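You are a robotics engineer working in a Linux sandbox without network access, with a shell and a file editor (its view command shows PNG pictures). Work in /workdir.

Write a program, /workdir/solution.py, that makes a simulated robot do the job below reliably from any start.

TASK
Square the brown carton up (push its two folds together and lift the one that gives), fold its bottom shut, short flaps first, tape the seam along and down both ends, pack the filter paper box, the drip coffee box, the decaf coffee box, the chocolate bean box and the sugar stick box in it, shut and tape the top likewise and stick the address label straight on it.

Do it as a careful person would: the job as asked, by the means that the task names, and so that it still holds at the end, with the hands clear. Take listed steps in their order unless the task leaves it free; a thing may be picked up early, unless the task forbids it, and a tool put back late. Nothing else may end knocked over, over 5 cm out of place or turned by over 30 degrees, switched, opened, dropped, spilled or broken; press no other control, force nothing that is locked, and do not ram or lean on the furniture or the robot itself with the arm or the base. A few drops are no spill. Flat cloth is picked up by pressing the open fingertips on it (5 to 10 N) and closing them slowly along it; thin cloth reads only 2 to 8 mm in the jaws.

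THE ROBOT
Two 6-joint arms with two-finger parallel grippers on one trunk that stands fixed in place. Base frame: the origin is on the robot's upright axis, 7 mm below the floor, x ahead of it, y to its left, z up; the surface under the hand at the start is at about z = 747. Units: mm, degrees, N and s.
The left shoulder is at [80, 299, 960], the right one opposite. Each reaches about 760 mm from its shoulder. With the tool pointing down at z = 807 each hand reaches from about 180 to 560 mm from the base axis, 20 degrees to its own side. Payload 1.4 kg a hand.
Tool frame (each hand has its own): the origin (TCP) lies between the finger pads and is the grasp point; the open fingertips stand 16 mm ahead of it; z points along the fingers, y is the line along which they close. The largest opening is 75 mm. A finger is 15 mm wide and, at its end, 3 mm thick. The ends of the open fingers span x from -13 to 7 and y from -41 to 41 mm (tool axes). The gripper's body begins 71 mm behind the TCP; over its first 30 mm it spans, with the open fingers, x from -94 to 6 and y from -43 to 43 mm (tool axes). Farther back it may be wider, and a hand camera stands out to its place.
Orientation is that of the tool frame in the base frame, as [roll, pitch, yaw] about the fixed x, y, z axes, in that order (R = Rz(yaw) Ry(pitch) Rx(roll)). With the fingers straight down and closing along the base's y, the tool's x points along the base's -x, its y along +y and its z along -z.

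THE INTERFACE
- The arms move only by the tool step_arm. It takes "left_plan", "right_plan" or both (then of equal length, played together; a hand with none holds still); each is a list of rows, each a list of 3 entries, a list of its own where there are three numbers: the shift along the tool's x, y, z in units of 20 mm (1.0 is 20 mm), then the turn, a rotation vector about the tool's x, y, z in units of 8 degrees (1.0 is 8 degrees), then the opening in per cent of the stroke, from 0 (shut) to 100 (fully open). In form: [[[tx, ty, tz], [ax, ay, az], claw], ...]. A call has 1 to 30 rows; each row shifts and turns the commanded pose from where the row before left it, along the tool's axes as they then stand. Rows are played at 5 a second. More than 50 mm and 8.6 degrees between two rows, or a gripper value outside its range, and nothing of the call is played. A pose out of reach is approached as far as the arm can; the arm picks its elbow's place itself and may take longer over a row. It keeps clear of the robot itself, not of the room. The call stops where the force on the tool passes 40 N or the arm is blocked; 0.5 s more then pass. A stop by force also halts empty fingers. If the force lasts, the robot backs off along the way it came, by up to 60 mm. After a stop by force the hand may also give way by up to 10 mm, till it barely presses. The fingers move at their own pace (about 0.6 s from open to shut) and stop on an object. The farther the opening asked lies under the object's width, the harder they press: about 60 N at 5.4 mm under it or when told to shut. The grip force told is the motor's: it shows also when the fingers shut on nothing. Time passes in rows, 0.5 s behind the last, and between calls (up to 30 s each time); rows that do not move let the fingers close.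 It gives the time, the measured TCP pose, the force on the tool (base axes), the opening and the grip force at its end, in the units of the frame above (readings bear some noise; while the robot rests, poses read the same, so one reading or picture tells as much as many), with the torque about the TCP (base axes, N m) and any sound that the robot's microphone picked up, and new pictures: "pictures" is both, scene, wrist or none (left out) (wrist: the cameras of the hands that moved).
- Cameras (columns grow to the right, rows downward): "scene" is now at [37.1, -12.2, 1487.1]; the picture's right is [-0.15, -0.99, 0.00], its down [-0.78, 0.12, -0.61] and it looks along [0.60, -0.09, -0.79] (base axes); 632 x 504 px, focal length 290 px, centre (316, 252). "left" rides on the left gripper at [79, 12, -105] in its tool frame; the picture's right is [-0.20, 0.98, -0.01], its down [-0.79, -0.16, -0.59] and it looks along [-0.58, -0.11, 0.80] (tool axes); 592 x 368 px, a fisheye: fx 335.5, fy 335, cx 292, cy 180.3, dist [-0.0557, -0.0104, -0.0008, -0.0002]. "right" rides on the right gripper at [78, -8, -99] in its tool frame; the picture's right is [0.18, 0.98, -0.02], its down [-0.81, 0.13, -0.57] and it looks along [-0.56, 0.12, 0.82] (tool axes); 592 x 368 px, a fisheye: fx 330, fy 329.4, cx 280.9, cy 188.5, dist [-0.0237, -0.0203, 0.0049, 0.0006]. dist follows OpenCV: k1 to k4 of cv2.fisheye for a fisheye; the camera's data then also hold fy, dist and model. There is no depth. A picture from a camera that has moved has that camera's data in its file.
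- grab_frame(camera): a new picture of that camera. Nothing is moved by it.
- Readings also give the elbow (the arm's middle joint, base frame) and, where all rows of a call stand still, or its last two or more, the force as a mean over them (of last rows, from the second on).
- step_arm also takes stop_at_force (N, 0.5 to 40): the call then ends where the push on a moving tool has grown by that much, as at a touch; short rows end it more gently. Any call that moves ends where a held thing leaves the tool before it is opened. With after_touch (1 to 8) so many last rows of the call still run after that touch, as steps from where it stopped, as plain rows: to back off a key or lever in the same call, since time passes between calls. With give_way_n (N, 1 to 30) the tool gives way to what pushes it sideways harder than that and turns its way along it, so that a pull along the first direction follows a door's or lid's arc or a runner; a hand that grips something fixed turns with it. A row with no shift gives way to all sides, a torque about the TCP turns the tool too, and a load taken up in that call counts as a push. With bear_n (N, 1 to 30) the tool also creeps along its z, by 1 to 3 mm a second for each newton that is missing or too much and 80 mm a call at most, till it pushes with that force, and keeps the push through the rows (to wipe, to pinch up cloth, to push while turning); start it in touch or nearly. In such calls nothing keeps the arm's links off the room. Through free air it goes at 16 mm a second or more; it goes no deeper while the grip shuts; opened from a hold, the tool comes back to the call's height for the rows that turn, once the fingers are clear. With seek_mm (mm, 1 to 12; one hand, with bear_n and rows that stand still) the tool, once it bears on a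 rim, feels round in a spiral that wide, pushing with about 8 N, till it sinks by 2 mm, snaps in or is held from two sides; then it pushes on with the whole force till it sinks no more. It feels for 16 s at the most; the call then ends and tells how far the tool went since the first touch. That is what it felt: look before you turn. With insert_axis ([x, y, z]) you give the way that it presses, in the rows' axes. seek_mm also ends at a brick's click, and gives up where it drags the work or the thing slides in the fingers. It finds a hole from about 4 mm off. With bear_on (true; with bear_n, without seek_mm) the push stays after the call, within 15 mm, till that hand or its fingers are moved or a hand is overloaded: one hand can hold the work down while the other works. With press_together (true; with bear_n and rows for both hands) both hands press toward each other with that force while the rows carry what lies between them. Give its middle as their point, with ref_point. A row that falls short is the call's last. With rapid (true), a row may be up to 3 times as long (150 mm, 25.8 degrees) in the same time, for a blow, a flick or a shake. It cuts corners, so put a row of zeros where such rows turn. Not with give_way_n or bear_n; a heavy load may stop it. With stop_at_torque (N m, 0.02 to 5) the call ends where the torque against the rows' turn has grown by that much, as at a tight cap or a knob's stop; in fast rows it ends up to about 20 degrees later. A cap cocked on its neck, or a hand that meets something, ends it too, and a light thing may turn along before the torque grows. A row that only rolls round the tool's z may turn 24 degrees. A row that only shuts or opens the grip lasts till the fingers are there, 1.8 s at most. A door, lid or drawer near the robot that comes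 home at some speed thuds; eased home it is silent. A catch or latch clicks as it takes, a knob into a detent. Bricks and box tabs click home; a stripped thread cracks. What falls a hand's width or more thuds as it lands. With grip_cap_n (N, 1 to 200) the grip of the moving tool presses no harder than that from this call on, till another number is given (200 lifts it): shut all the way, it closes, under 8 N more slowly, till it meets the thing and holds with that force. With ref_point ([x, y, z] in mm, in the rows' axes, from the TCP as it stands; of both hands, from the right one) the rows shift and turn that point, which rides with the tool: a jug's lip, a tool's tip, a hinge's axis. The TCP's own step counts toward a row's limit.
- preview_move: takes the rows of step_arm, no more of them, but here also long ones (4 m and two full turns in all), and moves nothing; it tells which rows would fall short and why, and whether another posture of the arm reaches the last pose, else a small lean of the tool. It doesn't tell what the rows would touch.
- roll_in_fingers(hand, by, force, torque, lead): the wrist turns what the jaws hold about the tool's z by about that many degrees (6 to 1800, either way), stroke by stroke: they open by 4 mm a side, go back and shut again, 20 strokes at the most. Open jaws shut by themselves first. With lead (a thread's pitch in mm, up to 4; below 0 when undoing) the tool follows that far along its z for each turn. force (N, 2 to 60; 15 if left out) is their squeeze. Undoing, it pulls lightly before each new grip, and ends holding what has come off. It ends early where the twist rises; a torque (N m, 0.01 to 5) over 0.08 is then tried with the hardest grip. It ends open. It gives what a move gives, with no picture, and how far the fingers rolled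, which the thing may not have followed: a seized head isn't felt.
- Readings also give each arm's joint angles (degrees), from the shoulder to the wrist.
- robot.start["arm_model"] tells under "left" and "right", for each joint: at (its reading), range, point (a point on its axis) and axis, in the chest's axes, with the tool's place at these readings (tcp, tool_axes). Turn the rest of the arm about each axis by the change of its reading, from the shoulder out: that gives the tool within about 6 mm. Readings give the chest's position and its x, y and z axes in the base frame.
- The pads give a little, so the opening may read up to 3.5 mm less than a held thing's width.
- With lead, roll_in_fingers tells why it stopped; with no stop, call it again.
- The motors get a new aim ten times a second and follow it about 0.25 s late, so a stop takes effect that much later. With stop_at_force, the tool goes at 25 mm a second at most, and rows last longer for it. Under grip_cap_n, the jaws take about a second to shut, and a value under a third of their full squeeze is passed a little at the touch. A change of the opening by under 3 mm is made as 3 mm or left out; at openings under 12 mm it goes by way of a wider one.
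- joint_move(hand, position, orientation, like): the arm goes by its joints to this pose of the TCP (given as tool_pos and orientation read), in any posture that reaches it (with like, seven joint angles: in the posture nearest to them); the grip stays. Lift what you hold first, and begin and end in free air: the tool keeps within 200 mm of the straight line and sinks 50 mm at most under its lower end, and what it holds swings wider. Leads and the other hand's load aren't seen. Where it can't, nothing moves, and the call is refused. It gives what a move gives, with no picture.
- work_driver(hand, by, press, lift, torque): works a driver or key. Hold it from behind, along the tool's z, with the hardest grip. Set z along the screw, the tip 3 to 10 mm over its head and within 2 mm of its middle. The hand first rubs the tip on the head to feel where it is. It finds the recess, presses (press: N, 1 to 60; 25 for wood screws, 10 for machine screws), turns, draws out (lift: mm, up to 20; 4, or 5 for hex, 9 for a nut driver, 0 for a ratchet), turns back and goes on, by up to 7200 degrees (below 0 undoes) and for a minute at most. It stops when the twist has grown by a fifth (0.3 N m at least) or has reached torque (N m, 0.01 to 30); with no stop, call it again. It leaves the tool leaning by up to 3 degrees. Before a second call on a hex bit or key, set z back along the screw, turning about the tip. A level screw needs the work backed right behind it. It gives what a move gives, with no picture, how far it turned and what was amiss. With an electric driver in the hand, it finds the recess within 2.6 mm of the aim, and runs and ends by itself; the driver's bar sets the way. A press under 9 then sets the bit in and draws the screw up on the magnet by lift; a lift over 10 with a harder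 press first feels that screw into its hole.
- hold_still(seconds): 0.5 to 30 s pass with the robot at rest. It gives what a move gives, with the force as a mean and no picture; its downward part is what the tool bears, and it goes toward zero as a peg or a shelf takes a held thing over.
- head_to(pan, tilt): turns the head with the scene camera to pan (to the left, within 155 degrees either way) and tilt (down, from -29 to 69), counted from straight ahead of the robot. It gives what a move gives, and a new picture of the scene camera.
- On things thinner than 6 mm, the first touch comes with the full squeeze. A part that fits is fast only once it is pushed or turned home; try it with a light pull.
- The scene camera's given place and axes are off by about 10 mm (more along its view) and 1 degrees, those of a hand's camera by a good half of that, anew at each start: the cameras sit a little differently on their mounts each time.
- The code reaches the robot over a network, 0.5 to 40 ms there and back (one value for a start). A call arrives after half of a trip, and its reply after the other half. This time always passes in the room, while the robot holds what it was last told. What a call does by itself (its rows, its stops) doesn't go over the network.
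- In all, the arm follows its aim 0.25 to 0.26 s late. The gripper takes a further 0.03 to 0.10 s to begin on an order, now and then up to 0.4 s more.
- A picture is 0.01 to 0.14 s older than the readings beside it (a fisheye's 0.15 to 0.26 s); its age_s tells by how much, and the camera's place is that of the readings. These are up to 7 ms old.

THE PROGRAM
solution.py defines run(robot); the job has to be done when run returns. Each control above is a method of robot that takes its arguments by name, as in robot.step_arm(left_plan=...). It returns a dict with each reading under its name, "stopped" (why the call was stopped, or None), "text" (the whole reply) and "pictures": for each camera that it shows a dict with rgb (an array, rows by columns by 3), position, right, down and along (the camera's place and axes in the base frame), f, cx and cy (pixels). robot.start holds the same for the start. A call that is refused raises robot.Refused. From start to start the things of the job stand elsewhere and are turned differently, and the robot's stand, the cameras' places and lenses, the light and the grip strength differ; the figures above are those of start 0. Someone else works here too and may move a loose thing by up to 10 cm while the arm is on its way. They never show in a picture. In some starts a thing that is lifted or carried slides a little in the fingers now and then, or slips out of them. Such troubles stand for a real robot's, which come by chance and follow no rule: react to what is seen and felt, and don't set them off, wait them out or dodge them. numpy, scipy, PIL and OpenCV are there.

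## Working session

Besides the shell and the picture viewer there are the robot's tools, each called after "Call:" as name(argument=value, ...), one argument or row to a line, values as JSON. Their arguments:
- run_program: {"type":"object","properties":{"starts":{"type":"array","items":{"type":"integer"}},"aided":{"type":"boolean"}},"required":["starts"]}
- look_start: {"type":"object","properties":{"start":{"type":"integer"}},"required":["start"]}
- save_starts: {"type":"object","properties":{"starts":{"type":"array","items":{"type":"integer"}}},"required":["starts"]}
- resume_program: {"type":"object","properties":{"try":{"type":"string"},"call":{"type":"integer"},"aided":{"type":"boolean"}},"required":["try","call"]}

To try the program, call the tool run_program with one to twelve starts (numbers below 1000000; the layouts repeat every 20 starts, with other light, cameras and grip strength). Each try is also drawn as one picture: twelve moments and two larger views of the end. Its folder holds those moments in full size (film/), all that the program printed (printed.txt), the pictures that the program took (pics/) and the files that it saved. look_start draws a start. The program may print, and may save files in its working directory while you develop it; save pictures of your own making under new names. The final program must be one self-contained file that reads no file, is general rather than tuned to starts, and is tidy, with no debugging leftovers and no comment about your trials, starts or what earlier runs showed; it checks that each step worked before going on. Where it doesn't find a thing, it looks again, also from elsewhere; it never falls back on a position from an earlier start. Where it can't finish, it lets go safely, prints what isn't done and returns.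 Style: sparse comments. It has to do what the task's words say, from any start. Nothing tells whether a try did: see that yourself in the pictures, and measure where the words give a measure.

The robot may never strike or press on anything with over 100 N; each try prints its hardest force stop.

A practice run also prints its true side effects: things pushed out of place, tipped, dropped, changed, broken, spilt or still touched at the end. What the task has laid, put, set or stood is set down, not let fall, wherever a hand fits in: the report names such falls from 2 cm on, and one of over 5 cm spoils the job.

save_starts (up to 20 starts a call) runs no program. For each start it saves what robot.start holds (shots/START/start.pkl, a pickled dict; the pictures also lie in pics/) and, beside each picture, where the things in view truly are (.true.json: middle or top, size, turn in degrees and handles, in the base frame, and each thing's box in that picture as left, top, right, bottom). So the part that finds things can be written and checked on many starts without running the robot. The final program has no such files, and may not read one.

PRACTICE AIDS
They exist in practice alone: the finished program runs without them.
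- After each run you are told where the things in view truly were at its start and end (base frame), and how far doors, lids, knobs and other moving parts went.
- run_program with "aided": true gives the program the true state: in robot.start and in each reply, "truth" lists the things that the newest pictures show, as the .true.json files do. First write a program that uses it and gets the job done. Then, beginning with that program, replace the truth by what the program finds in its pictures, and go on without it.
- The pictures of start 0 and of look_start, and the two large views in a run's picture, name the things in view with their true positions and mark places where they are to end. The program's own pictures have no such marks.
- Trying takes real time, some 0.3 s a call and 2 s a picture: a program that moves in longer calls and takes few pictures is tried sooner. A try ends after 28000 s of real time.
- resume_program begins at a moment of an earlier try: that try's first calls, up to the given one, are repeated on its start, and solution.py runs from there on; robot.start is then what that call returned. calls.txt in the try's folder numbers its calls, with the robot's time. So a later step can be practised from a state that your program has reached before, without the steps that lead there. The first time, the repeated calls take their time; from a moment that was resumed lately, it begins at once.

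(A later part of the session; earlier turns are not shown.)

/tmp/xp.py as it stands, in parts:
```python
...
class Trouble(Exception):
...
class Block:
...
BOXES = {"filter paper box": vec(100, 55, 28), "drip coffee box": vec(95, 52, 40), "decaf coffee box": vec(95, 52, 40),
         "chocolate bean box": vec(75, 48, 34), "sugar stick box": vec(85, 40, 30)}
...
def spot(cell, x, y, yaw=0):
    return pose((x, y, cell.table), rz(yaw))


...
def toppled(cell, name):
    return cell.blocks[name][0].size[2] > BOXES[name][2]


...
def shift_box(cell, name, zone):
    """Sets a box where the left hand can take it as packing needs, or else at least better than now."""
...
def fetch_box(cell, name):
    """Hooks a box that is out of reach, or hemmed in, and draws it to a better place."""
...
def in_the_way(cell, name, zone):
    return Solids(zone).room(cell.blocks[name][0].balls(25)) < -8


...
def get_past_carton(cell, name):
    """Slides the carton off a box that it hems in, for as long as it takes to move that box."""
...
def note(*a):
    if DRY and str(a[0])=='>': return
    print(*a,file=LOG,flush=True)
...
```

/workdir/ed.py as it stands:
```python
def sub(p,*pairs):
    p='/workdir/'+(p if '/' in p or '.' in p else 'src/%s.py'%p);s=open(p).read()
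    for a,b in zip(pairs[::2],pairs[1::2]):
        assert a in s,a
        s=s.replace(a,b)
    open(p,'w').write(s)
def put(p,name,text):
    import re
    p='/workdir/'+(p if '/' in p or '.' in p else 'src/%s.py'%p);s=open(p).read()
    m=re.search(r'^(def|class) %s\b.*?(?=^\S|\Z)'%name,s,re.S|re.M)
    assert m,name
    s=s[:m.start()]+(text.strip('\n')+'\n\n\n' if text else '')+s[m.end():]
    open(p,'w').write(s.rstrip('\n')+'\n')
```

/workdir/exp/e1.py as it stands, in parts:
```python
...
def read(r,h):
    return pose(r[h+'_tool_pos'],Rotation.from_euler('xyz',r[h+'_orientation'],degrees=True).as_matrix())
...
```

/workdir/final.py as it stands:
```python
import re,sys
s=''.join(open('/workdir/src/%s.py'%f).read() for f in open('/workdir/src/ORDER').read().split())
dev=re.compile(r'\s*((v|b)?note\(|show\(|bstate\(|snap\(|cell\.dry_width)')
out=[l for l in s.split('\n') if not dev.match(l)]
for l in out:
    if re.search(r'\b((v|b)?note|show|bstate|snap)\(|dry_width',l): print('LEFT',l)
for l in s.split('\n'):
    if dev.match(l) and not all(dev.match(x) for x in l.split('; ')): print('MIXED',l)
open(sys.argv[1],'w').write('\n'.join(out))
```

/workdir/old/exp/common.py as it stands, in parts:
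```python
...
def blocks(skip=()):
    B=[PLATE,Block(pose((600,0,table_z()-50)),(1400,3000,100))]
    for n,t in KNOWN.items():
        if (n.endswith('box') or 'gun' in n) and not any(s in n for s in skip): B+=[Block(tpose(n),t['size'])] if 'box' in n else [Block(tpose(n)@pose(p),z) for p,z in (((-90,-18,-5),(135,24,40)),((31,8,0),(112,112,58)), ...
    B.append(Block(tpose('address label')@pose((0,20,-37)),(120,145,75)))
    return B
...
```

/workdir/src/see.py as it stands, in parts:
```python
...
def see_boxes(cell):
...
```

```bash
cd /workdir && wc -l src/*.py && cat src/boxes.py
```

```text
   415 src/boxes.py
   192 src/calib.py
    51 src/cam.py
   290 src/fold.py
   146 src/kin.py
   203 src/label.py
   122 src/main.py
    96 src/move.py
   247 src/plan.py
   230 src/rig.py
   544 src/see.py
   347 src/tape.py
   113 src/things.py
  2996 total


# Across, along and above the table, in the carton: one at its left end, two side by side at its right, two on top.
SLOTS = dict(zip(BOXES, ((0, 53, 7), (-15, -55, 7), (17, -55, 7), (0, 45, 35), (14, -50, 47))))
# Where each had best wait on the table, so that there is room for all.
WAITING = dict(zip(BOXES, ((355, 340), (485, 340), (475, 445), (345, 440), (600, 380))))
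SQUEEZE = dict(zip(BOXES, (11, 20, 20, 20, 20)))
WEIGHTS = dict(zip(BOXES, (0.5, 2, 2, 1.5, 1.2)))


def box_grip(size, along, pitch, flip=0):
    return pose((0, 0, 0), rz(180 * (flip > 0))) @ pose((along, 0, max(21 - size[2] / 2, size[2] / 2 - 13)), ry(-pitch) @ DOWN)


def packed_block(carton, name):
    x, y, z = SLOTS[name]
    return Block(carton.place @ pose((-48 if name == "drip coffee box" else x, y, z + BOXES[name][2] / 2), rz(90)), BOXES[name])


def way_in(carton, name, roll, side_mid, shift, lean_mid, lean_top):
    """Poses of a box from above the carton down to its slot."""
    (x, y, z), size = SLOTS[name], BOXES[name]
    z += size[2] / 2 + size[1] / 2 * abs(math.sin(math.radians(roll)))
    top = HIGH + FLAP + 28 + size[2] / 2
    marks, keys = (z + 15, (z + top) / 2, top), np.transpose([(x, y, roll), (side_mid, y + shift, lean_mid), (0, y + shift, lean_top)])
    steps = [[np.interp(h, marks, key) for key in keys] + [h] for h in np.r_[np.linspace(top, z + 15, 7), z]]
    return [carton.place @ pose((x, y, h), ry(-lean) @ rz(-90)) for x, y, lean, h in steps]


def packing_plan(cell, carton, name, reach=lambda along, pitch: np.inf):
    size, balls = BOXES[name], hand_balls(BOXES[name][1] + 4)
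    packed = [packed_block(carton, n) for n in list(BOXES)[:list(BOXES).index(name)]]
    solids, shaft = Solids(carton.shaft() + packed + cell.blocks["table"]), Solids(carton.shaft())
    corners = Block(np.eye(4), size).balls(200)

    def score(v):
        value, grip = reach(*v[:2]), box_grip(size, *v[:2])
        for B, slack, mouth in zip(way_in(carton, name, *v[2:])[::-1], (6, 6, 4, 2, 0, 0, 0, 0), (9, 9, 6, 3, 0, -3, -3, 0)):
            if value > -40:
                value = min(value, ease("left", B @ grip, balls, solids) + slack, shaft.room(moved(B, corners)) + mouth)
        return value - abs(v[2]) / 8 - abs(v[0]) * WEIGHTS[name] / 30

    x, end = SLOTS[name][0], size[0] / 2 - 11
    seeds = [(along, pitch, 0, x / 2, -SLOTS[name][1] / 7, 0, 10) for along, pitch in ((10, 42), (-25, 15), (end, -6))]
    value, v = search(score, (-end, -25, -16, -30, -15, -15, -15), (end, 48, 16, 30, 15, 15, 30), 14, 100, seeds)
    return value, v[:2], way_in(carton, name, *v[2:])


def toppled(cell, name):
    return cell.blocks[name][0].size[2] > BOXES[name][2]


def canted(B, size, roll):
    """A box tipped on one long edge, as it is held when the hand leans to the side."""
    return B @ pose((0, 0, (np.abs(rx(roll)[2]) @ size - size[2]) / 2), rx(roll))


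def grasp_ease(cell, hand, name, more=(), *skip):
    """A measure of how well the hand gets at this box when it lies at B."""
    size, solids = cell.blocks[name][0].size, Solids(cell.solids(name, "table", *skip).blocks + list(more))
    balls = hand_balls(size[1] + 18)

    def measure(B, along, pitch, flip, roll=0):
        T = canted(B, size, roll) @ box_grip(size, along, pitch, flip)
        value = ease(hand, T, balls, solids)
        return (value if value < -100 else min(value, ease(hand, raised(T, 50), balls, solids))) - abs(roll) / 4

    return measure


GRASPS = (-26, -25, -1, -12), (26, 48, 1, 12)


def best_grasp(measure, B):
    return search(lambda v: measure(B, *v), *GRASPS, 12, 80)


def take_box(cell, hand, name, along, pitch, flip, roll=0):
    B, size = cell.blocks[name][0].T, cell.blocks[name][0].size
    grip = box_grip(size, along, pitch, flip)
    cell.travel(hand, raised(canted(B, size, roll) @ grip, 50), size[1] + 20)
    cell.settle(hand)
    seen = confirm_box(cell, hand, name)
    T = cell.taken_at = raised(within_reach(hand, [raised(canted(A, size, roll) @ grip, 50) for A in (seen, B)]), -50)
    cell.move({hand: [raised(T, 40), raised(T, 2)]}, speed=50)
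    cell.dry_width = size[1]
    cell.grip(hand, 0, grip_cap_n=SQUEEZE[name])
    if abs(cell.opening(hand) - size[1]) > 5:
        cell.doubted = B
        let_go(cell, hand, size[1] + 20)
        raise Trouble("the %s hand missed the %s" % (hand, name))
    del cell.blocks[name]
    cell.hold(hand, name, Block(inv(grip), size).balls(), WEIGHTS[name], inv(grip)[:3, 3])
    cell.go(hand, raised(T, 50), speed=60)
    bstate(cell, name, cell.at(hand) @ inv(grip), hand)


def let_go(cell, hand, width, way=UP):
    cell.hold(hand)
    cell.grip(hand, width)
    clear = pose(35 * way) @ cell.aim(hand)
    cell.move({hand: [clear, raised(clear, 50 - 35 * way[2])]}, speed=80, grip_cap_n=200)


def put_back(cell, hand):
    cell.travel(hand, raised(cell.taken_at, 50), speed=150)
    cell.go(hand, cell.taken_at, speed=40, dwell=1)
    let_go(cell, hand, cell.opening(hand) + 18)


def sure_ease(measure, B, grasp):
    """How well the left hand gets at a box, should it lie a little farther off."""
    return min(measure(pose(d * unit((B[:3, 3] - foot("left")) * (1, 1, 0))) @ B, *grasp) for d in (0, 15))


def shifting_plan(cell, name, zone, hand, later):
    """How this hand can set a box down flat and clear of the zone, at a place that rates well by later."""
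    B, size = cell.blocks[name][0].T, cell.blocks[name][0].size
    measure, others, tipping = grasp_ease(cell, hand, name), cell.solids(name, "table"), toppled(cell, name)

    def place(v):
        return raised(spot(cell, *v[-3:]), size[2] / 2)

    def laid(v):
        return canted(place(v), size, v[5] + tipping * math.copysign(54, v[5]))

    def fit(v):
        outline = Block(place(v), size + (0, tipping * size[2], 0)).balls(25)
        room = min(12, others.room(outline) - 12, zone.room(outline) + 8, (cell.inland(outline).min() - 5) / 2)
        return min(room, later(place(v))) if room > -15 else room - 200

    def room(v):
        value = min(measure(B, *v[:4]) + 6, fit(v))
        if value < -90:
            return value
        above = Solids(cell.blocks["table"]).room(moved(laid(v) @ box_grip(size, *v[:2], v[4]), hand_balls(size[1] + 18)))
        return min(value, measure(laid(v), *v[:2], v[4]) - abs(v[5]) / 4, above + 20)

    def astray(v):
        return np.linalg.norm(np.subtract(v[-3:-1], WAITING[name])) ** 0.5 / 2

    value, first = best_grasp(measure, B)
    if value < -3:
        return value, None
    spots = [WAITING[name], *itertools.product(range(240, 640, 50), range(140, 640, 50))]
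    spots = [(*at, yaw) for at in spots for yaw in range(-100, 101, 25)]
    seeds = [np.r_[first, flip, 0, s] for s in sorted(spots, key=lambda s: astray(s) - fit(s))[:60] for flip in (-1, 1)]
    low, high = GRASPS[0] + (-1, -8, 200, 100, -130), GRASPS[1] + (1, 8, 660, 640, 130)
    v = search(lambda v: room(v) - astray(v) - abs(v[0]) / 10, low, high, 10, 0, seeds)[1]
    return room(v), (hand, v[:4], laid(v), box_grip(size, *v[:2], v[4]), v[-3:])


def shift_box(cell, name, zone):
    """Sets a box where the left hand can take it as packing needs, or else at least better than now."""
    carton, zone, box = Carton(spot(cell, *BENCH), 3), Solids(zone), cell.blocks[name][0]
    measure, size = grasp_ease(cell, "left", name, [carton.block]), box.size
    may_stay = zone.room(box.balls(25)) > -8 and not toppled(cell, name)
    for i, grasp in enumerate((packing_plan(cell, carton, name)[1], (0, 12), (-15, 40))):
        if i and may_stay and max(measure(box.T, *grasp, flip) for flip in (-1, 1)) > 3:
            return False
        plans = [shifting_plan(cell, name, zone, hand, lambda B: sure_ease(measure, B, (*grasp, 0))) for hand in HANDS]
        value, plan = max(plans, key=lambda p: p[0])
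        if value >= 3:
            break
    else:
        return False
    hand, grasp, laid, grip, place = plan
    note('shift', name, hand, i, round(value), grasp.round(), place.round())
    take_box(cell, hand, name, *grasp)
    cell.travel(hand, raised(laid @ grip, 50), speed=150)
    cell.go(hand, laid @ grip, speed=25, dwell=1, stop_at_force=20)
    let_go(cell, hand, size[1] + 18, laid[:3, 2])
    cell.blocks[name] = [lying(cell, place, BOXES[name])]
    bstate(cell, name, cell.blocks[name][0].T)
    return True


def pushed(block, point, normal, length):
    """Where a box slides to when a smooth finger pushes square onto its side at this point."""
    B, spread = block.T, np.sum(block.size[:2] ** 2) / 4.5
    finger, step = apply(B, point), -length / 8 * B[:3, :3] @ normal
    for i in range(8):
        n = B[:3, :3] @ normal
        lever = np.cross(finger + i * step - B[:3, 3], n)[2]
        turn = step @ n / (spread + lever ** 2)
        B = pose(B[:3, 3] + turn * spread * n, rz(math.degrees(turn * lever)) @ B[:3, :3])
        yield B


def fetch_box(cell, name):
    """Hooks a box that is out of reach, or hemmed in, and draws it to a better place."""
    block, fist = cell.blocks[name][0], hand_balls(0)
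    outline, own = Block(np.eye(4), block.size).balls(25), Solids([block])
    solids, others = cell.solids(name), cell.solids(name, "table")
    tight, bearing = min(10, others.room(moved(block.T, outline)) - 2), math.degrees(math.atan2(*(block.T[:3, 3] - foot("left"))[1::-1]))

    def worth(B):
        way = B[:2, 3] - foot("left")[:2]
        far, reach = np.linalg.norm(way), min(545 + 140 * abs(unit(way) @ B[:2, 0]), 665)
        return -max(far - reach, 260 - far, 0) - max(far - 640, 0) - max(far - 520, 0) / 4 + 2 * min(others.room(moved(B, outline)) - 25, 0)

    def stroke(v):
        face, R = rz(90 * int(v[0])), rz(bearing) @ slant(*v[2:])
        point = face @ (np.abs(face.T @ block.size) * (0.5, 0.6 * (v[0] % 1 - 0.5), 0.5))
        touch = tip(apply(block.T, point) - 12 * R[:, 2] / R[2, 2], R)
        return [pose(s * block.T[:3, :3] @ face[:, 0]) @ touch for s in (24, 4 - v[1])], list(pushed(block, point, face[:, 0], v[1]))

    def score(v):
        (first, last), places = stroke(v)
        clear = min([0, own.room(moved(first, fist)) - 4]
                    + [ease("left", raised(T, z), fist, solids) - 2 for T in (first, last) for z in (0, 30)])
        if clear < -90:
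            return 10 * clear
        clear = min([clear, cell.inland(moved(places[-1], outline)).min() - 10] + [others.room(moved(B, outline)) - tight for B in places])
        return 10 * clear + worth(places[-1]) - v[1] / 10 - v[3] / 20 - max(gap(block.T, places[-1])[1] - 25, 0)

    def best_on(face):
        seeds = itertools.product((face + 0.1, face + 0.5, face + 0.9), [40], (-15, 0, 15), (20, 45, 58), (-110, 100))
        return search(score, (face, 5, -50, 5, -125), (face + 0.999, 60, 50, 66, 125), samples=50, seeds=seeds)

    value, v = max(map(best_on, range(4)), key=lambda found: found[0])
    (first, last), places = stroke(v)
    note('fetch', name, round(worth(block.T)), round(value), v.round(1), places[-1][:2, 3].round(), round(heading(places[-1])))
    if value < worth(block.T) + 3:
        return False
    cell.travel("left", raised(first, 30), 0)
    cell.settle("left")
    confirm_box(cell, "left", name)
    back = blend(last, first, 12 / (20 + v[1]))
    cell.move({"left": [first, Goal(last, push=WEIGHTS[name] * unit(last[:3, 3] - first[:3, 3]) / 2), back, raised(back, 35)]}, speed=40)
    cell.blocks[name] = [Block(places[-1], block.size)]
    bstate(cell, name, places[-1])
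    return True


def working_zone(cell):
    return [Block(spot(cell, 475, 80), (650, 460, 200))]


def in_the_way(cell, name, zone):
    return Solids(zone).room(cell.blocks[name][0].balls(25)) < -8


def make_way(cell, name, zone):
    """Moves another box off the handiest part of the table."""
    handy = [Block(spot(cell, 400, 345), (280, 160, 200))]
    others = [n for n in reversed(BOXES) if n not in (name, *cell.packed) and in_the_way(cell, n, handy)]
    return any(shift_box(cell, n, zone + handy) for n in others)


def clear_boxes(cell, zone, urgent=None):
    """Lays toppled boxes flat, then moves those in the zone and those that the standing carton would put out of reach."""
    standing = [Carton(spot(cell, *BENCH), 3).block]

    def awkward(name):
        return best_grasp(grasp_ease(cell, "left", name, standing), cell.blocks[name][0].T)[0] < 3

    for _ in range(16):
        see_boxes(cell)
        if any(shift_box(cell, n, zone) or shift_box(cell, n, []) for n in BOXES if n not in cell.packed and toppled(cell, n)):
            continue
        waiting = [n for n in BOXES if n not in cell.packed and (in_the_way(cell, n, zone) or awkward(n))]
        waiting.sort(key=lambda n: cell.blocks[n][0].T[0, 3])
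        stuck = [n for n in waiting if not urgent or in_the_way(cell, n, urgent)]
        if not any(shift_box(cell, n, zone) for n in waiting) and not any(fetch_box(cell, n) or make_way(cell, n, zone) for n in stuck):
            break
    note('left', [n[:5] for n in BOXES if n not in cell.packed and in_the_way(cell, n, zone)])


def get_past_carton(cell, name):
    """Slides the carton off a box that it hems in, for as long as it takes to move that box."""
    box, others = cell.blocks[name][0], cell.solids("carton", "table")

    def room(carton):
        return Solids([carton.block]).room(box.balls(25))

    def access(carton):
        return best_grasp(grasp_ease(cell, "left", name, [carton.block], "carton"), box.T)[0]

    cartons = [cell.carton.at(spot(cell, *BENCH) @ pose((0, y, 0))) for y in (-160, -120, -80, 50)]
    aside = max([c for c in cartons if others.room(c.block.balls(40)) > 10], key=room, default=cell.carton)
    if room(cell.carton) > min(90, room(aside) - 15) or not access(cell.carton) < 3 < access(aside) + 6:
        return False
    note('aside', aside.place[:2, 3].round())
    move_carton(cell, aside)
    clear_boxes(cell, [Block(spot(cell, *BENCH), (WIDE + 70, LONG + 70, 200))])
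    to_bench(cell)
    return not alike(box.T, cell.blocks[name][0].T)


def backstop(cell, y, beside):
    """The right fist against the carton's near wall, clear of the left hand at these poses, and the pose before it."""
    fist, solids, body = hand_balls(0), cell.solids("carton"), Solids([cell.carton.block])

    def poses(v):
        return [cell.carton.place @ tip((-WIDE / 2 - off, y, 60), slant(*v)) for off in (3, 28)]

    def score(v):
        apart = [cell.apart({"left": Goal(L), "right": Goal(poses(v)[0])}) for L in beside]
        return min(10 * body.room(moved(poses(v)[0], fist[8:])), *apart, *(ease("right", T, fist, solids) for T in poses(v)))

    return poses(search(score, (10, 40, -180), (70, 85, 180), 25, 60)[1])


def shove_box(cell, name):
    """Pushes a packed box against the near wall, to make room beside it, while the other hand keeps the carton from sliding."""
    carton, (x, y, z), size = cell.carton, SLOTS[name], BOXES[name]
    fist, solids = hand_balls(0), Solids(carton.shaft())
    first, last = x + size[1] / 2 + 16, size[1] + BOARD + 3 - WIDE / 2

    def way(v):
        marks = (first, z + size[2] + 14, 3), (first, z + 18, 3), (last, z + 14, -v[1]), (last + 12, z + size[2] + 14, -v[1] / 2)
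        return [carton.place @ tip((a, y + v[2], h), ry(-lean) @ rz(-90) @ ry(-v[0]) @ DOWN) for a, h, lean in marks]

    def score(v):
        return min([12] + [ease("left", T, fist, solids) for T in way(v)]) - abs(v[2]) / 2 - abs(v[1] - 10) / 4

    over, down, home, back = way(search(score, (0, 0, -5), (50, 14, 15), 11.5, 60)[1])
    stop, before = backstop(cell, y, (over, home))
    cell.travel("right", before, 0)
    cell.go("right", stop, speed=40)
    cell.move({"left": [over, down]}, speed=40)
    show(cell, 'down'); bstate(cell, name, carton.place)
    across = carton.place[:3, 0]
    for force in (2.5, 4, 5.5):
        cell.move({"left": Goal(home, push=-force * across), "right": Goal(stop, push=(force - 1) * across)}, speed=40, dwell=2)
        show(cell, 'shoved'); bstate(cell, name, carton.place)
        if across @ (cell.at("left") - home - cell.at("right") + stop)[:3, 3] < 4:
            break
    cell.move({"left": [home, back], "right": stop}, speed=40)
    cell.go("right", before, speed=60)
    cell.rest("right")


def reseat_box(cell, name, way):
    """Takes the first box up again and sets it down nearer to the left wall."""
    width = BOXES[name][1]
    aside = [pose(-s * cell.carton.place[:3, 1]) @ T for s, T in zip((0, 0, 0, 0, 3, 6, 12, 12), way)]
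    cell.travel("left", way[0], width + 16)
    cell.move({"left": aside}, speed=50, dwell=1)
    cell.grip("left", 0, grip_cap_n=SQUEEZE[name])
    cell.move({"left": [raised(aside[-1], 7), raised(way[-1], 7), way[-1]]}, speed=30, dwell=1)
    cell.grip("left", width + 8)
    cell.move({"left": way[-2::-1]}, speed=70, grip_cap_n=200)
    bstate(cell, name, cell.carton.place)


def tidy_carton(cell):
    """Makes more room on the carton's floor for the next box."""
    cell.crowded = False
    if cell.packed not in (list(BOXES)[:1], list(BOXES)[:2]):
        return
    to_bench(cell)
    name = cell.packed[-1]
    _, grasp, way = packing_plan(cell, cell.carton, name)
    way = [B @ box_grip(BOXES[name], *grasp) for B in way]
    if name == "filter paper box":
        return reseat_box(cell, name, way)
    cell.travel("left", way[0], 0)
    cell.move({"left": way[1:-3]}, speed=70)
    shove_box(cell, name)
    cell.move({"left": way[-4::-1]}, speed=70)


def carry_over(cell, T):
    """Brings the held box over the carton, high enough to clear the flaps even if it has tipped in the fingers."""
    lift = best_of((45, 30, 15, 0), lambda z: solve_arm("left", raised(T, z))[1], 2)
    cell.blocks["carton"].append(Block(raised(cell.carton.block.T, lift), cell.carton.block.size))
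    cell.travel("left", raised(T, lift), speed=150)
    cell.go("left", T, speed=60)
    cell.settle("left")
    set_carton(cell, cell.carton)


def pack_box(cell, name):
    best = packing_plan(cell, cell.carton, name)[0]
    for attempt in range(6):
        see_boxes(cell)
        if name in cell.packed:
            return
        B, measure = cell.blocks[name][0].T, grasp_ease(cell, "left", name)
        value, grasp, way = packing_plan(cell, cell.carton, name, lambda *g: 2 + max(measure(B, *g, flip) for flip in (-1, 1)))
        note('pack', name, round(best), grasp, round(value))
        ready = not toppled(cell, name) and value > min(best - 2.5, 7) - attempt / 2
        if ready or attempt == 5:
            break
        if not (shift_box(cell, name, []) or fetch_box(cell, name) or get_past_carton(cell, name) or make_way(cell, name, [])):
            break
    if value < -8:
        raise Trouble("the %s does not lie so that it can be packed" % name)
    take_box(cell, "left", name, *grasp, max((-1, 1), key=lambda flip: measure(B, *grasp, flip)))
    way = [B @ box_grip(BOXES[name], *grasp) for B in way]
    carry_over(cell, way[0])
    confirm_carton(cell)
    cell.move({"left": way[1:]}, speed=50, dwell=1)
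    show(cell, 'in', 'left')
    if cell.at("left")[2, 3] > way[-1][2, 3] + 12:
        cell.move({"left": way[-2::-1]}, speed=70)
        cell.crowded = True
        raise Trouble("the %s does not go down into its place" % name)
    cell.hold("left")
    cell.packed.append(name)
    cell.grip("left", BOXES[name][1] + 8)
    if name == "drip coffee box":
        cell.move({"left": way[-2:-5:-1]}, speed=70)
        cell.grip("left", 0, grip_cap_n=200)
        bstate(cell, name, cell.carton.place)
        shove_box(cell, name)
        way = way[:-2]
    cell.move({"left": way[-2::-1]}, speed=70, grip_cap_n=200)
    bstate(cell, name, cell.carton.place)
    if name == "filter paper box":
        before = cell.carton.place
        cell.rest()
        cell.crowded = (inv(before) @ see_carton(cell).place)[1, 3] > 5
```

```bash
cd /workdir && ls exp && cat exp/xprop* && cat mk.sh && cat src/main.py
```

```text
common.py
drop.py
e1.py
e10.py
e11.py
e12.py
e13.py
e14.py
e15.py
e16.py
e17.py
e18.py
e19.py
e2.py
e20.py
e21.py
e22.py
e23.py
e24.py
e25.py
e26.py
e27.py
e28.py
e29.py
e3.py
e30.py
e31.py
e32.py
e33.py
e34.py
e35.py
e36.py
e37.py
e38.py
e39.py
e4.py
e40.py
e41.py
e42.py
e43.py
e5.py
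e6.py
e7.py
e8.py
e9.py
first.py
full.py
gdry.py
lay.py
look_ends.txt
mc.py
r.py
rig_old.py
wall.py
x1.py
x845.py
xcrowd.py
xend.py
xgun.py
xprop.py
def prop(R):
    N=list(BOXES);name,turn={900:(N[0],0),909:(N[1],0),912:(N[0],90),913:(N[3],0),918:(N[2],90),904:(N[4],0)}[START];R.victim=name
    see_boxes(R);size=BOXES[name];B=R.blocks[name][0].T
    measure,solids,balls=grasp_ease(R,'left',name),R.solids(name),hand_balls(size[1]+18);found=[]
    for under in N:
        if under==name: continue
        U=R.blocks[under][0]
        for k in range(4):
            half=U.size[k%2]/2+size[0 if turn else 1]/2
            G=U.T@pose((0,0,0),rz(90*k))@pose((half-(14 if turn else 15),0,U.size[2]/2+size[2]/2+2),rz(90+turn))
            low=Block(raised(G,-U.size[2]),size+(30,30,0)).balls(20)
            if R.solids(name,under,'table').room(low)<0 or R.inland(low).min()<20: continue
            def score(v): return min(measure(B,*v[:3]),*(ease('left',raised(G@box_grip(size,v[0],v[1],v[3]),z),balls,solids) for z in (0,50)))
            found.append((*search(score,(-15,-25,-1,-1),(15,48,1,1),10,60),G,under))
    value,v,G,under=max(found,key=lambda f:min(f[0],10)+BOXES[f[3]][2]/10);note('prop',name,'on',under,turn,round(value));T=G@box_grip(size,v[0],v[1],v[3])
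    take_box(R,'left',name,*v[:3]);R.travel('left',raised(T,50),speed=100);R.go('left',T,speed=25,dwell=1)
    let_go(R,'left',size[1]+18);R.blocks[name]=[Block(G,size)];bstate(R,name,G)
def recover(R):
    see_boxes(R);b=R.blocks[R.victim][0];bstate(R,R.victim,b.T)
    if not shift_box(R,R.victim,[Block(b.T,(20,20,200))]):
        note('no shift',fetch_box(R,R.victim));raise Trouble('no shift')
    see_boxes(R)
    for n in BOXES: bstate(R,n,R.blocks[n][0].T)
def run(robot):
    R=Cell(robot);truth(robot.start)
    STEPS[2:2]=[('prop',prop),('recover',recover)]
    try: run_steps(R,0,3)
    except Exception: note('CRASH',traceback.format_exc()[-900:])
    away(robot)
#!/bin/bash
cd /workdir; cat $(for f in $(cat src/ORDER); do echo src/$f.py; done) exp/common.py exp/$1.py > solution.py; python3 lint.py solution.py; python3 dry.py $2 | tail -3; date +%H:%M


def make_room(cell):
    find_things(cell)
    goal = squaring_spot(cell)
    for _ in range(4):
        swept = [flat_block(blend(cell.flat, goal, s)) for s in (0.25, 0.5, 0.75, 1)]
        swept = [Block(b.T, b.size + (45, 45, 200)) for b in swept] + [Block(goal @ pose((0, 140, 0)), (160, 120, 200))]
        if np.all(np.less(gap(cell.flat, goal), (16, 4))):
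            break
        clear_boxes(cell, working_zone(cell) + swept, swept)
        drag_flat(cell, goal)
        cell.rest()
        see_flat(cell)
    clear_boxes(cell, working_zone(cell) + swept)


def square_carton(cell):
    if cell.carton is None or find_flat_in(cell, cell.look()) is not None:
        cell.carton = None
        make_room(cell)
        square_up(cell)
        cell.rest()
    if abs(see_carton(cell).shear) > 30:
        raise Trouble("the carton does not stay open")


def turn_bottom_up(cell):
    roll_carton(cell, 1)


def turn_top_up(cell):
    roll_carton(cell, 3)
    clear_boxes(cell, working_zone(cell))


def pack_boxes(cell):
    for name in BOXES:
        if name not in cell.packed:
            if cell.crowded:
                tidy_carton(cell)
            to_bench(cell, BENCH, lambda: cell.packed and packing_plan(cell, cell.carton, name)[0] > 6)
            pack_box(cell, name)


def tape_seam(cell):
    end = cell.carton.turns // 2
    if cell.carton.flaps[end, 1] < 45:
        fold_flaps(cell)
    if not cell.taped[end]:
        to_bench(cell, SEALING)
        take_gun(cell)
        if cell.holding["right"]:
            pass_gun(cell, "right", "left")
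        run_tape(cell)
        cell.taped[end] = True
        free_hands(cell)
    cell.taped[end] = seam_is_taped(cell)
    if not cell.taped[end]:
        raise Trouble("the tape does not cover the seam")


def take_stock(cell, hand):
    """Notes what a hand has lost, and lets go of what it has caught without meaning to."""
    name, width = cell.holding[hand], cell.opening(hand)
    if name == "label" or cell.arms[hand].width > 8 or name and width > cell.span[hand] - 10:
        return
    if name and cell.carton and np.abs(apply(inv(cell.carton.place), cell.at(hand)[:3, 3])[:2]).max() < LONG:
        cell.lost_over_carton = name
    cell.hold(hand)
    cell.grip(hand, min(STROKE, width + 20), grip_cap_n=200)


def free_hands(cell):
    """Puts back whatever the hands hold, and a tape gun that has fallen, and parks them."""
    for hand in HANDS:
        take_stock(cell, hand)
        if cell.holding[hand] in (*BOXES, "fallen gun"):
            put_back(cell, hand)
    cell.rest()
    if cell.gun_out and "gun" not in cell.holding.values():
        see_carton(cell)
        take_gun(cell)
    if cell.holding["left"] == "gun":
        pass_gun(cell, "left", "right")
    if cell.holding["right"] == "gun":
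        return_gun(cell)
    cell.rest()


STEPS = [("look the table over", get_ready), ("make room", make_room), ("square the carton", square_carton),
         ("turn its bottom up", turn_bottom_up), ("fold the bottom", fold_flaps), ("tape the bottom", tape_seam),
         ("turn it top up", turn_top_up), ("pack the boxes", pack_boxes), ("fold the top", fold_flaps),
         ("tape the top", tape_seam), ("stick the label on", stick_label)]


def persist(cell, step, tries=9):
    done = False
    for attempt in range(tries + 1):
        cell.retrying = attempt > 0
        try:
            if attempt:
                free_hands(cell)
            if not done and attempt < tries:
                step(cell)
                done = True
                free_hands(cell)
            return done
        except Trouble as trouble:
            print("Trouble: %s." % trouble)
            note('TROUBLE', trouble, where())
    return False


def run(robot):
    cell = Cell(robot)
    for i, (_, step) in enumerate(STEPS):
        if not persist(cell, step):
            persist(cell, lambda _: [put_back(cell, h) for h in HANDS if cell.holding[h] == "label"], 2)
            print("Not done: %s." % ", ".join(name for name, _ in STEPS[i:]))
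            return
    print("The carton is packed, taped and labelled.")
```

```bash
cd /workdir && grep -n "class Block" -A14 src/*.py | head -30 && cat > /tmp/e.py <<'EOF'
exec(open('/workdir/ed.py').read())
sub('boxes','''def make_way(cell, name, zone):
    """Moves another box off the handiest part of the table."""
    handy = [Block(spot(cell, 400, 345), (280, 160, 200))]
    others = [n for n in reversed(BOXES) if n not in (name, *cell.packed) and in_the_way(cell, n, handy)]
    return any(shift_box(cell, n, zone + handy) for n in others)
''','''def vacate(cell, name, zone, patch):
    others = [n for n in reversed(BOXES) if n not in (name, *cell.packed) and in_the_way(cell, n, [patch])]
    return any(shift_box(cell, n, zone + [patch]) for n in others)


def make_way(cell, name, zone):
    """Moves another box off the handiest part of the table."""
    return vacate(cell, name, zone, Block(spot(cell, 400, 345), (280, 160, 200)))


def lay_bare(cell, name):
    """Moves a close neighbour away from this box."""
    box = cell.blocks[name][0]
    return vacate(cell, name, [], Block(box.T, box.size + (80, 120, 200)))
''')
sub('boxes','''        if not (shift_box(cell, name, []) or fetch_box(cell, name) or get_past_carton(cell, name) or make_way(cell, name, [])):
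            break
''','''        helped = shift_box(cell, name, []) or fetch_box(cell, name) or get_past_carton(cell, name) or make_way(cell, name, [])
        if not (helped or (value < 0 or toppled(cell, name)) and lay_bare(cell, name)):
            break
''')
EOF
python3 /tmp/e.py && python3 - <<'EOF'
s=open('/workdir/exp/xprop.py').read()
s=s.replace("""    if not shift_box(R,R.victim,[Block(b.T,(20,20,200))]):
        note('no shift',fetch_box(R,R.victim));raise Trouble('no shift')
""","""    for k in range(4):
        if shift_box(R,R.victim,[Block(b.T,(20,20,200))]): break
        note('no shift',fetch_box(R,R.victim) or make_way(R,R.victim,[]) and 'way' or lay_bare(R,R.victim) and 'bare');see_boxes(R)
""")
open('/workdir/exp/xprop.py','w').write(s)
EOF
./mk.sh xprop
```

```text
src/plan.py:6:class Block:
src/plan.py-7-    def __init__(self, T, size):
src/plan.py-8-        self.T, self.size = T, np.asarray(size, float)
src/plan.py-9-
src/plan.py-10-    def corners(self):
src/plan.py-11-        return apply(self.T, (np.indices((2, 2, 2)).reshape(3, 8).T - 0.5) * self.size)
src/plan.py-12-
src/plan.py-13-    def balls(self, step=35):
src/plan.py-14-        grid = np.meshgrid(*[np.linspace(-s / 2, s / 2, 2 + int(s / step)) for s in self.size])
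src/plan.py-15-        return np.c_[apply(self.T, np.reshape(grid, (3, -1)).T), np.zeros(grid[0].size)]
src/plan.py-16-
src/plan.py-17-
src/plan.py-18-class Solids:
src/plan.py-19-    """Blocks and balls to keep clear of."""
src/plan.py-20-


dry ok
09:46
```

Call:
run_program(
  starts=[913],
  aided=true,
)

```text
start 913: the program ran to its end; ended at 361 s after 222 calls; force stops 0; side effects: none; picture: runs/121_start913/film.png
truly, at the start (base frame, mm): brown carton middle [428.0, 175.0, 748.0], turned -72.0 degrees; filter paper box middle [425.0, 499.0, 760.0], turned -152.0 degrees; brown carton inside top [385.0, 161.0, 824.0], turned -72.0 degrees; drip coffee box middle [292.0, 434.0, 766.0], turned -10.0 degrees; decaf coffee box middle [433.0, 380.0, 766.0], turned 36.0 degrees; chocolate bean box middle [568.0, 323.0, 763.0], turned 143.0 degrees; sugar stick box middle [235.0, 265.0, 761.0], turned 68.0 degrees; address label middle [380.0, -372.0, 821.0], turned -72.0 degrees; brown carton back bottom flap middle [390.0, 5.0, 757.0], turned to 0.0 degrees (shut 90.0, open 0.0); brown carton front bottom flap middle [343.0, 148.0, 748.0], turned to 0.0 degrees (shut 90.0, open 0.0); brown carton left bottom flap middle [336.0, 182.0, 754.0], turned to 0.0 degrees (shut 90.0, open 0.0); brown carton back wall middle [474.0, 33.0, 757.0], turned to 178.0 degrees (shut 90.0, open 0.0); brown carton left wall middle [417.0, 208.0, 754.0], turned to 2.0 degrees (shut 90.0, open 0.0); slate coaster middle [364.0, 815.0, 750.0], turned -13.0 degrees; red tape gun middle [466.0, -186.0, 775.0], turned 15.0 degrees; brown carton back top flap middle [559.0, 60.0, 757.0], turned to 0.0 degrees (shut 90.0, open 0.0)
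truly, at the end (base frame, mm): brown carton middle [400.0, 190.0, 748.0], turned -74.0 degrees; filter paper box middle [425.0, 499.0, 760.0], turned -152.0 degrees; drip coffee box middle [302.0, 458.0, 766.0], turned -3.0 degrees; decaf coffee box middle [471.0, 437.0, 766.0], turned 30.0 degrees; chocolate bean box middle [349.0, 379.0, 763.0], turned -171.0 degrees; sugar stick box middle [600.0, 403.0, 761.0], turned 129.0 degrees; address label middle [380.0, -372.0, 821.0], turned -72.0 degrees; label feeder middle [412.0, -362.0, 783.0], turned -72.0 degrees; roast sample tin middle [416.0, -670.0, 777.0], turned -86.0 degrees; brown carton left bottom flap middle [308.0, 200.0, 754.0], turned to 0.0 degrees (shut 90.0, open 0.0); brown carton left wall middle [390.0, 224.0, 754.0], turned to 2.0 degrees (shut 90.0, open 0.0); roast sample tin middle [421.0, -745.0, 777.0], turned -86.0 degrees; brown carton front bottom flap middle [315.0, 165.0, 748.0], turned to 0.0 degrees (shut 90.0, open 0.0); brown carton left top flap middle [471.0, 247.0, 754.0], turned to 0.0 degrees (shut 90.0, open 0.0); slate coaster middle [364.0, 815.0, 750.0], turned -13.0 degrees
truly, parts that move: brown carton back bottom flap turns from 90 (shut) to 0 (open) degrees: 0 at the start, 0 to 0 on the way, 0 at the end; brown carton front bottom flap turns from 90 (shut) to 0 (open) degrees: 0 at the start, 0 to 0 on the way, 0 at the end; brown carton left bottom flap turns from 90 (shut) to 0 (open) degrees: 0 at the start, 0 to 0 on the way, 0 at the end; brown carton back wall turns from 90 (shut) to 0 (open) degrees: 178 at the start, 178 to 178 on the way, 178 at the end; brown carton left wall turns from 90 (shut) to 0 (open) degrees: 2 at the start, 2 to 2 on the way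, 2 at the end; brown carton back top flap turns from 90 (shut) to 0 (open) degrees: 0 at the start, 0 to 0 on the way, 0 at the end; brown carton front top flap turns from 90 (shut) to 0 (open) degrees: 0 at the start, 0 to 0 on the way, 0 at the end; brown carton left top flap turns from 90 (shut) to 0 (open) degrees: 0 at the start, 0 to 0 on the way, 0 at the end
Trouble: stopped in row 1 (left hand): the held thing left the tool; the commanded pose is now the measured one.
Trouble: stopped in row 5 (left hand): the held thing left the tool; the commanded pose is now the measured one.
```

```bash
cd /workdir && grep -v "^ *$" runs/121_start913/log.txt | cut -c1-220 | tail -40
```

```text
  hover [ 1. -0.] 0 1.0
  !call 118 stopped in row 5 (left hand): the held thing left the tool; the commanded pose is now the 
  !call 119 stopped (left hand): the held thing left the tool; the commanded pose is now the measured 
TROUBLE stopped in row 5 (left hand): the held thing left the tool; the commanded pose is now the measured one make_room:2895 clear_boxes:2530 <genexpr>:2530 shift_box:2425
shift chocolate bean box left 0 12 [ 0. 16. -0.  3.] [319. 519.  81.]
  hover [ 0. -1.] -1 1.0
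    choco [ 1. -0. -5.] 0 tilt 0 
    choco [ 1.  1. -2.] 1 tilt 0 
left []
dragged t=232 l[389 220 773] e[-2 -2 -3] F[3 -2 5] o40 r[461 14 776] e[1 1 0] F[3 0 6] o40  bw=178 
left []
STEP 2 prop call 157 t 242 09:52 cpu 46
prop chocolate bean box on decaf coffee box 0 8
  hover [19.  1.] -1 0.71
    choco [-0.  1. -3.] 0 tilt 1 
    choco [ -2. -16. -37.] -1 tilt 90 
STEP 3 recover call 172 t 272 09:53 cpu 52
  close choco 0.74
    err 173 [-12.  -8.] -1 34.0 tilt 90
    err 177 [-2. -2.] -2 48.0 tilt 90
    choco [-2. -2. -2.] 2 tilt 90 
fetch chocolate bean box -32 -30 [  3.    7.6 -50.    5.   90.3] [507. 398.] 32
shift drip coffee box left 0 12 [ -0. -12.  -0.   7.] [303. 458.  -3.]
  hover [1. 0.] 0 0.89
    drip  [ 3. -2. -6.] 0 tilt 1 
    drip  [-1. -0. -2.] 0 tilt 0 
no shift way
  close choco 0.94
    err 195 [-1. -1.] -3 48.0 tilt 90
    err 199 [-1. -0.] -2 48.0 tilt 90
shift chocolate bean box left 0 4 [-0. -6. -1.  1.] [352. 372.   9.]
  hover [0. 1.] 1 1.0
    choco [  0.   0. -23.] 0 tilt 90 
    choco [-1.  7. -2.] 0 tilt 180 
    filte [-2. -2. -2.] 0 tilt 0 
    drip  [ 0.  1. -2.] -1 tilt 0 
    decaf [-2. -1. -2.] 0 tilt 0 
    choco [-1. -1. -2.] -1 tilt 180 
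    sugar [-1.  2. -2.] 1 tilt 0 
STEP 4 END call 221
```

```bash
cd /workdir && python3 final.py solution.py; python3 lint.py solution.py all; wc solution.py; grep -n "note(\|bstate\|show(\|truth\|open(" solution.py | head; cp solution.py old/solution_122.py; cp -r src old/src_122; diff old/solution_117.py solution.py
```

```text
unused ['run']
  2939  17554 135438 solution.py
1482c1482
<             if block and (surety < 0.8 or block.size[2] > BOXES[name][2] or alike(block.T, cell.doubted)):
---
>             if block and (surety < 0.8 or block.size[2] > BOXES[name][2] or alike(block.T, cell.doubted, 30)):
1484c1484
<                 if block and alike(block.T, cell.doubted):
---
>                 if block and alike(block.T, cell.doubted, 30):
2453a2454,2458
> def vacate(cell, name, zone, patch):
>     others = [n for n in reversed(BOXES) if n not in (name, *cell.packed) and in_the_way(cell, n, [patch])]
>     return any(shift_box(cell, n, zone + [patch]) for n in others)
> 
> 
2456,2458c2461,2467
<     handy = [Block(spot(cell, 400, 345), (280, 160, 200))]
<     others = [n for n in reversed(BOXES) if n not in (name, *cell.packed) and in_the_way(cell, n, handy)]
<     return any(shift_box(cell, n, zone + handy) for n in others)
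---
>     return vacate(cell, name, zone, Block(spot(cell, 400, 345), (280, 160, 200)))
> 
> 
> def lay_bare(cell, name):
>     """Moves a close neighbour away from this box."""
>     box = cell.blocks[name][0]
>     return vacate(cell, name, [], Block(box.T, box.size + (80, 120, 200)))
2591c2600,2601
<         if not (shift_box(cell, name, []) or fetch_box(cell, name) or get_past_carton(cell, name) or make_way(cell, name, [])):
---
>         helped = shift_box(cell, name, []) or fetch_box(cell, name) or get_past_carton(cell, name) or make_way(cell, name, [])
>         if not (helped or (value < 0 or toppled(cell, name)) and lay_bare(cell, name)):
```

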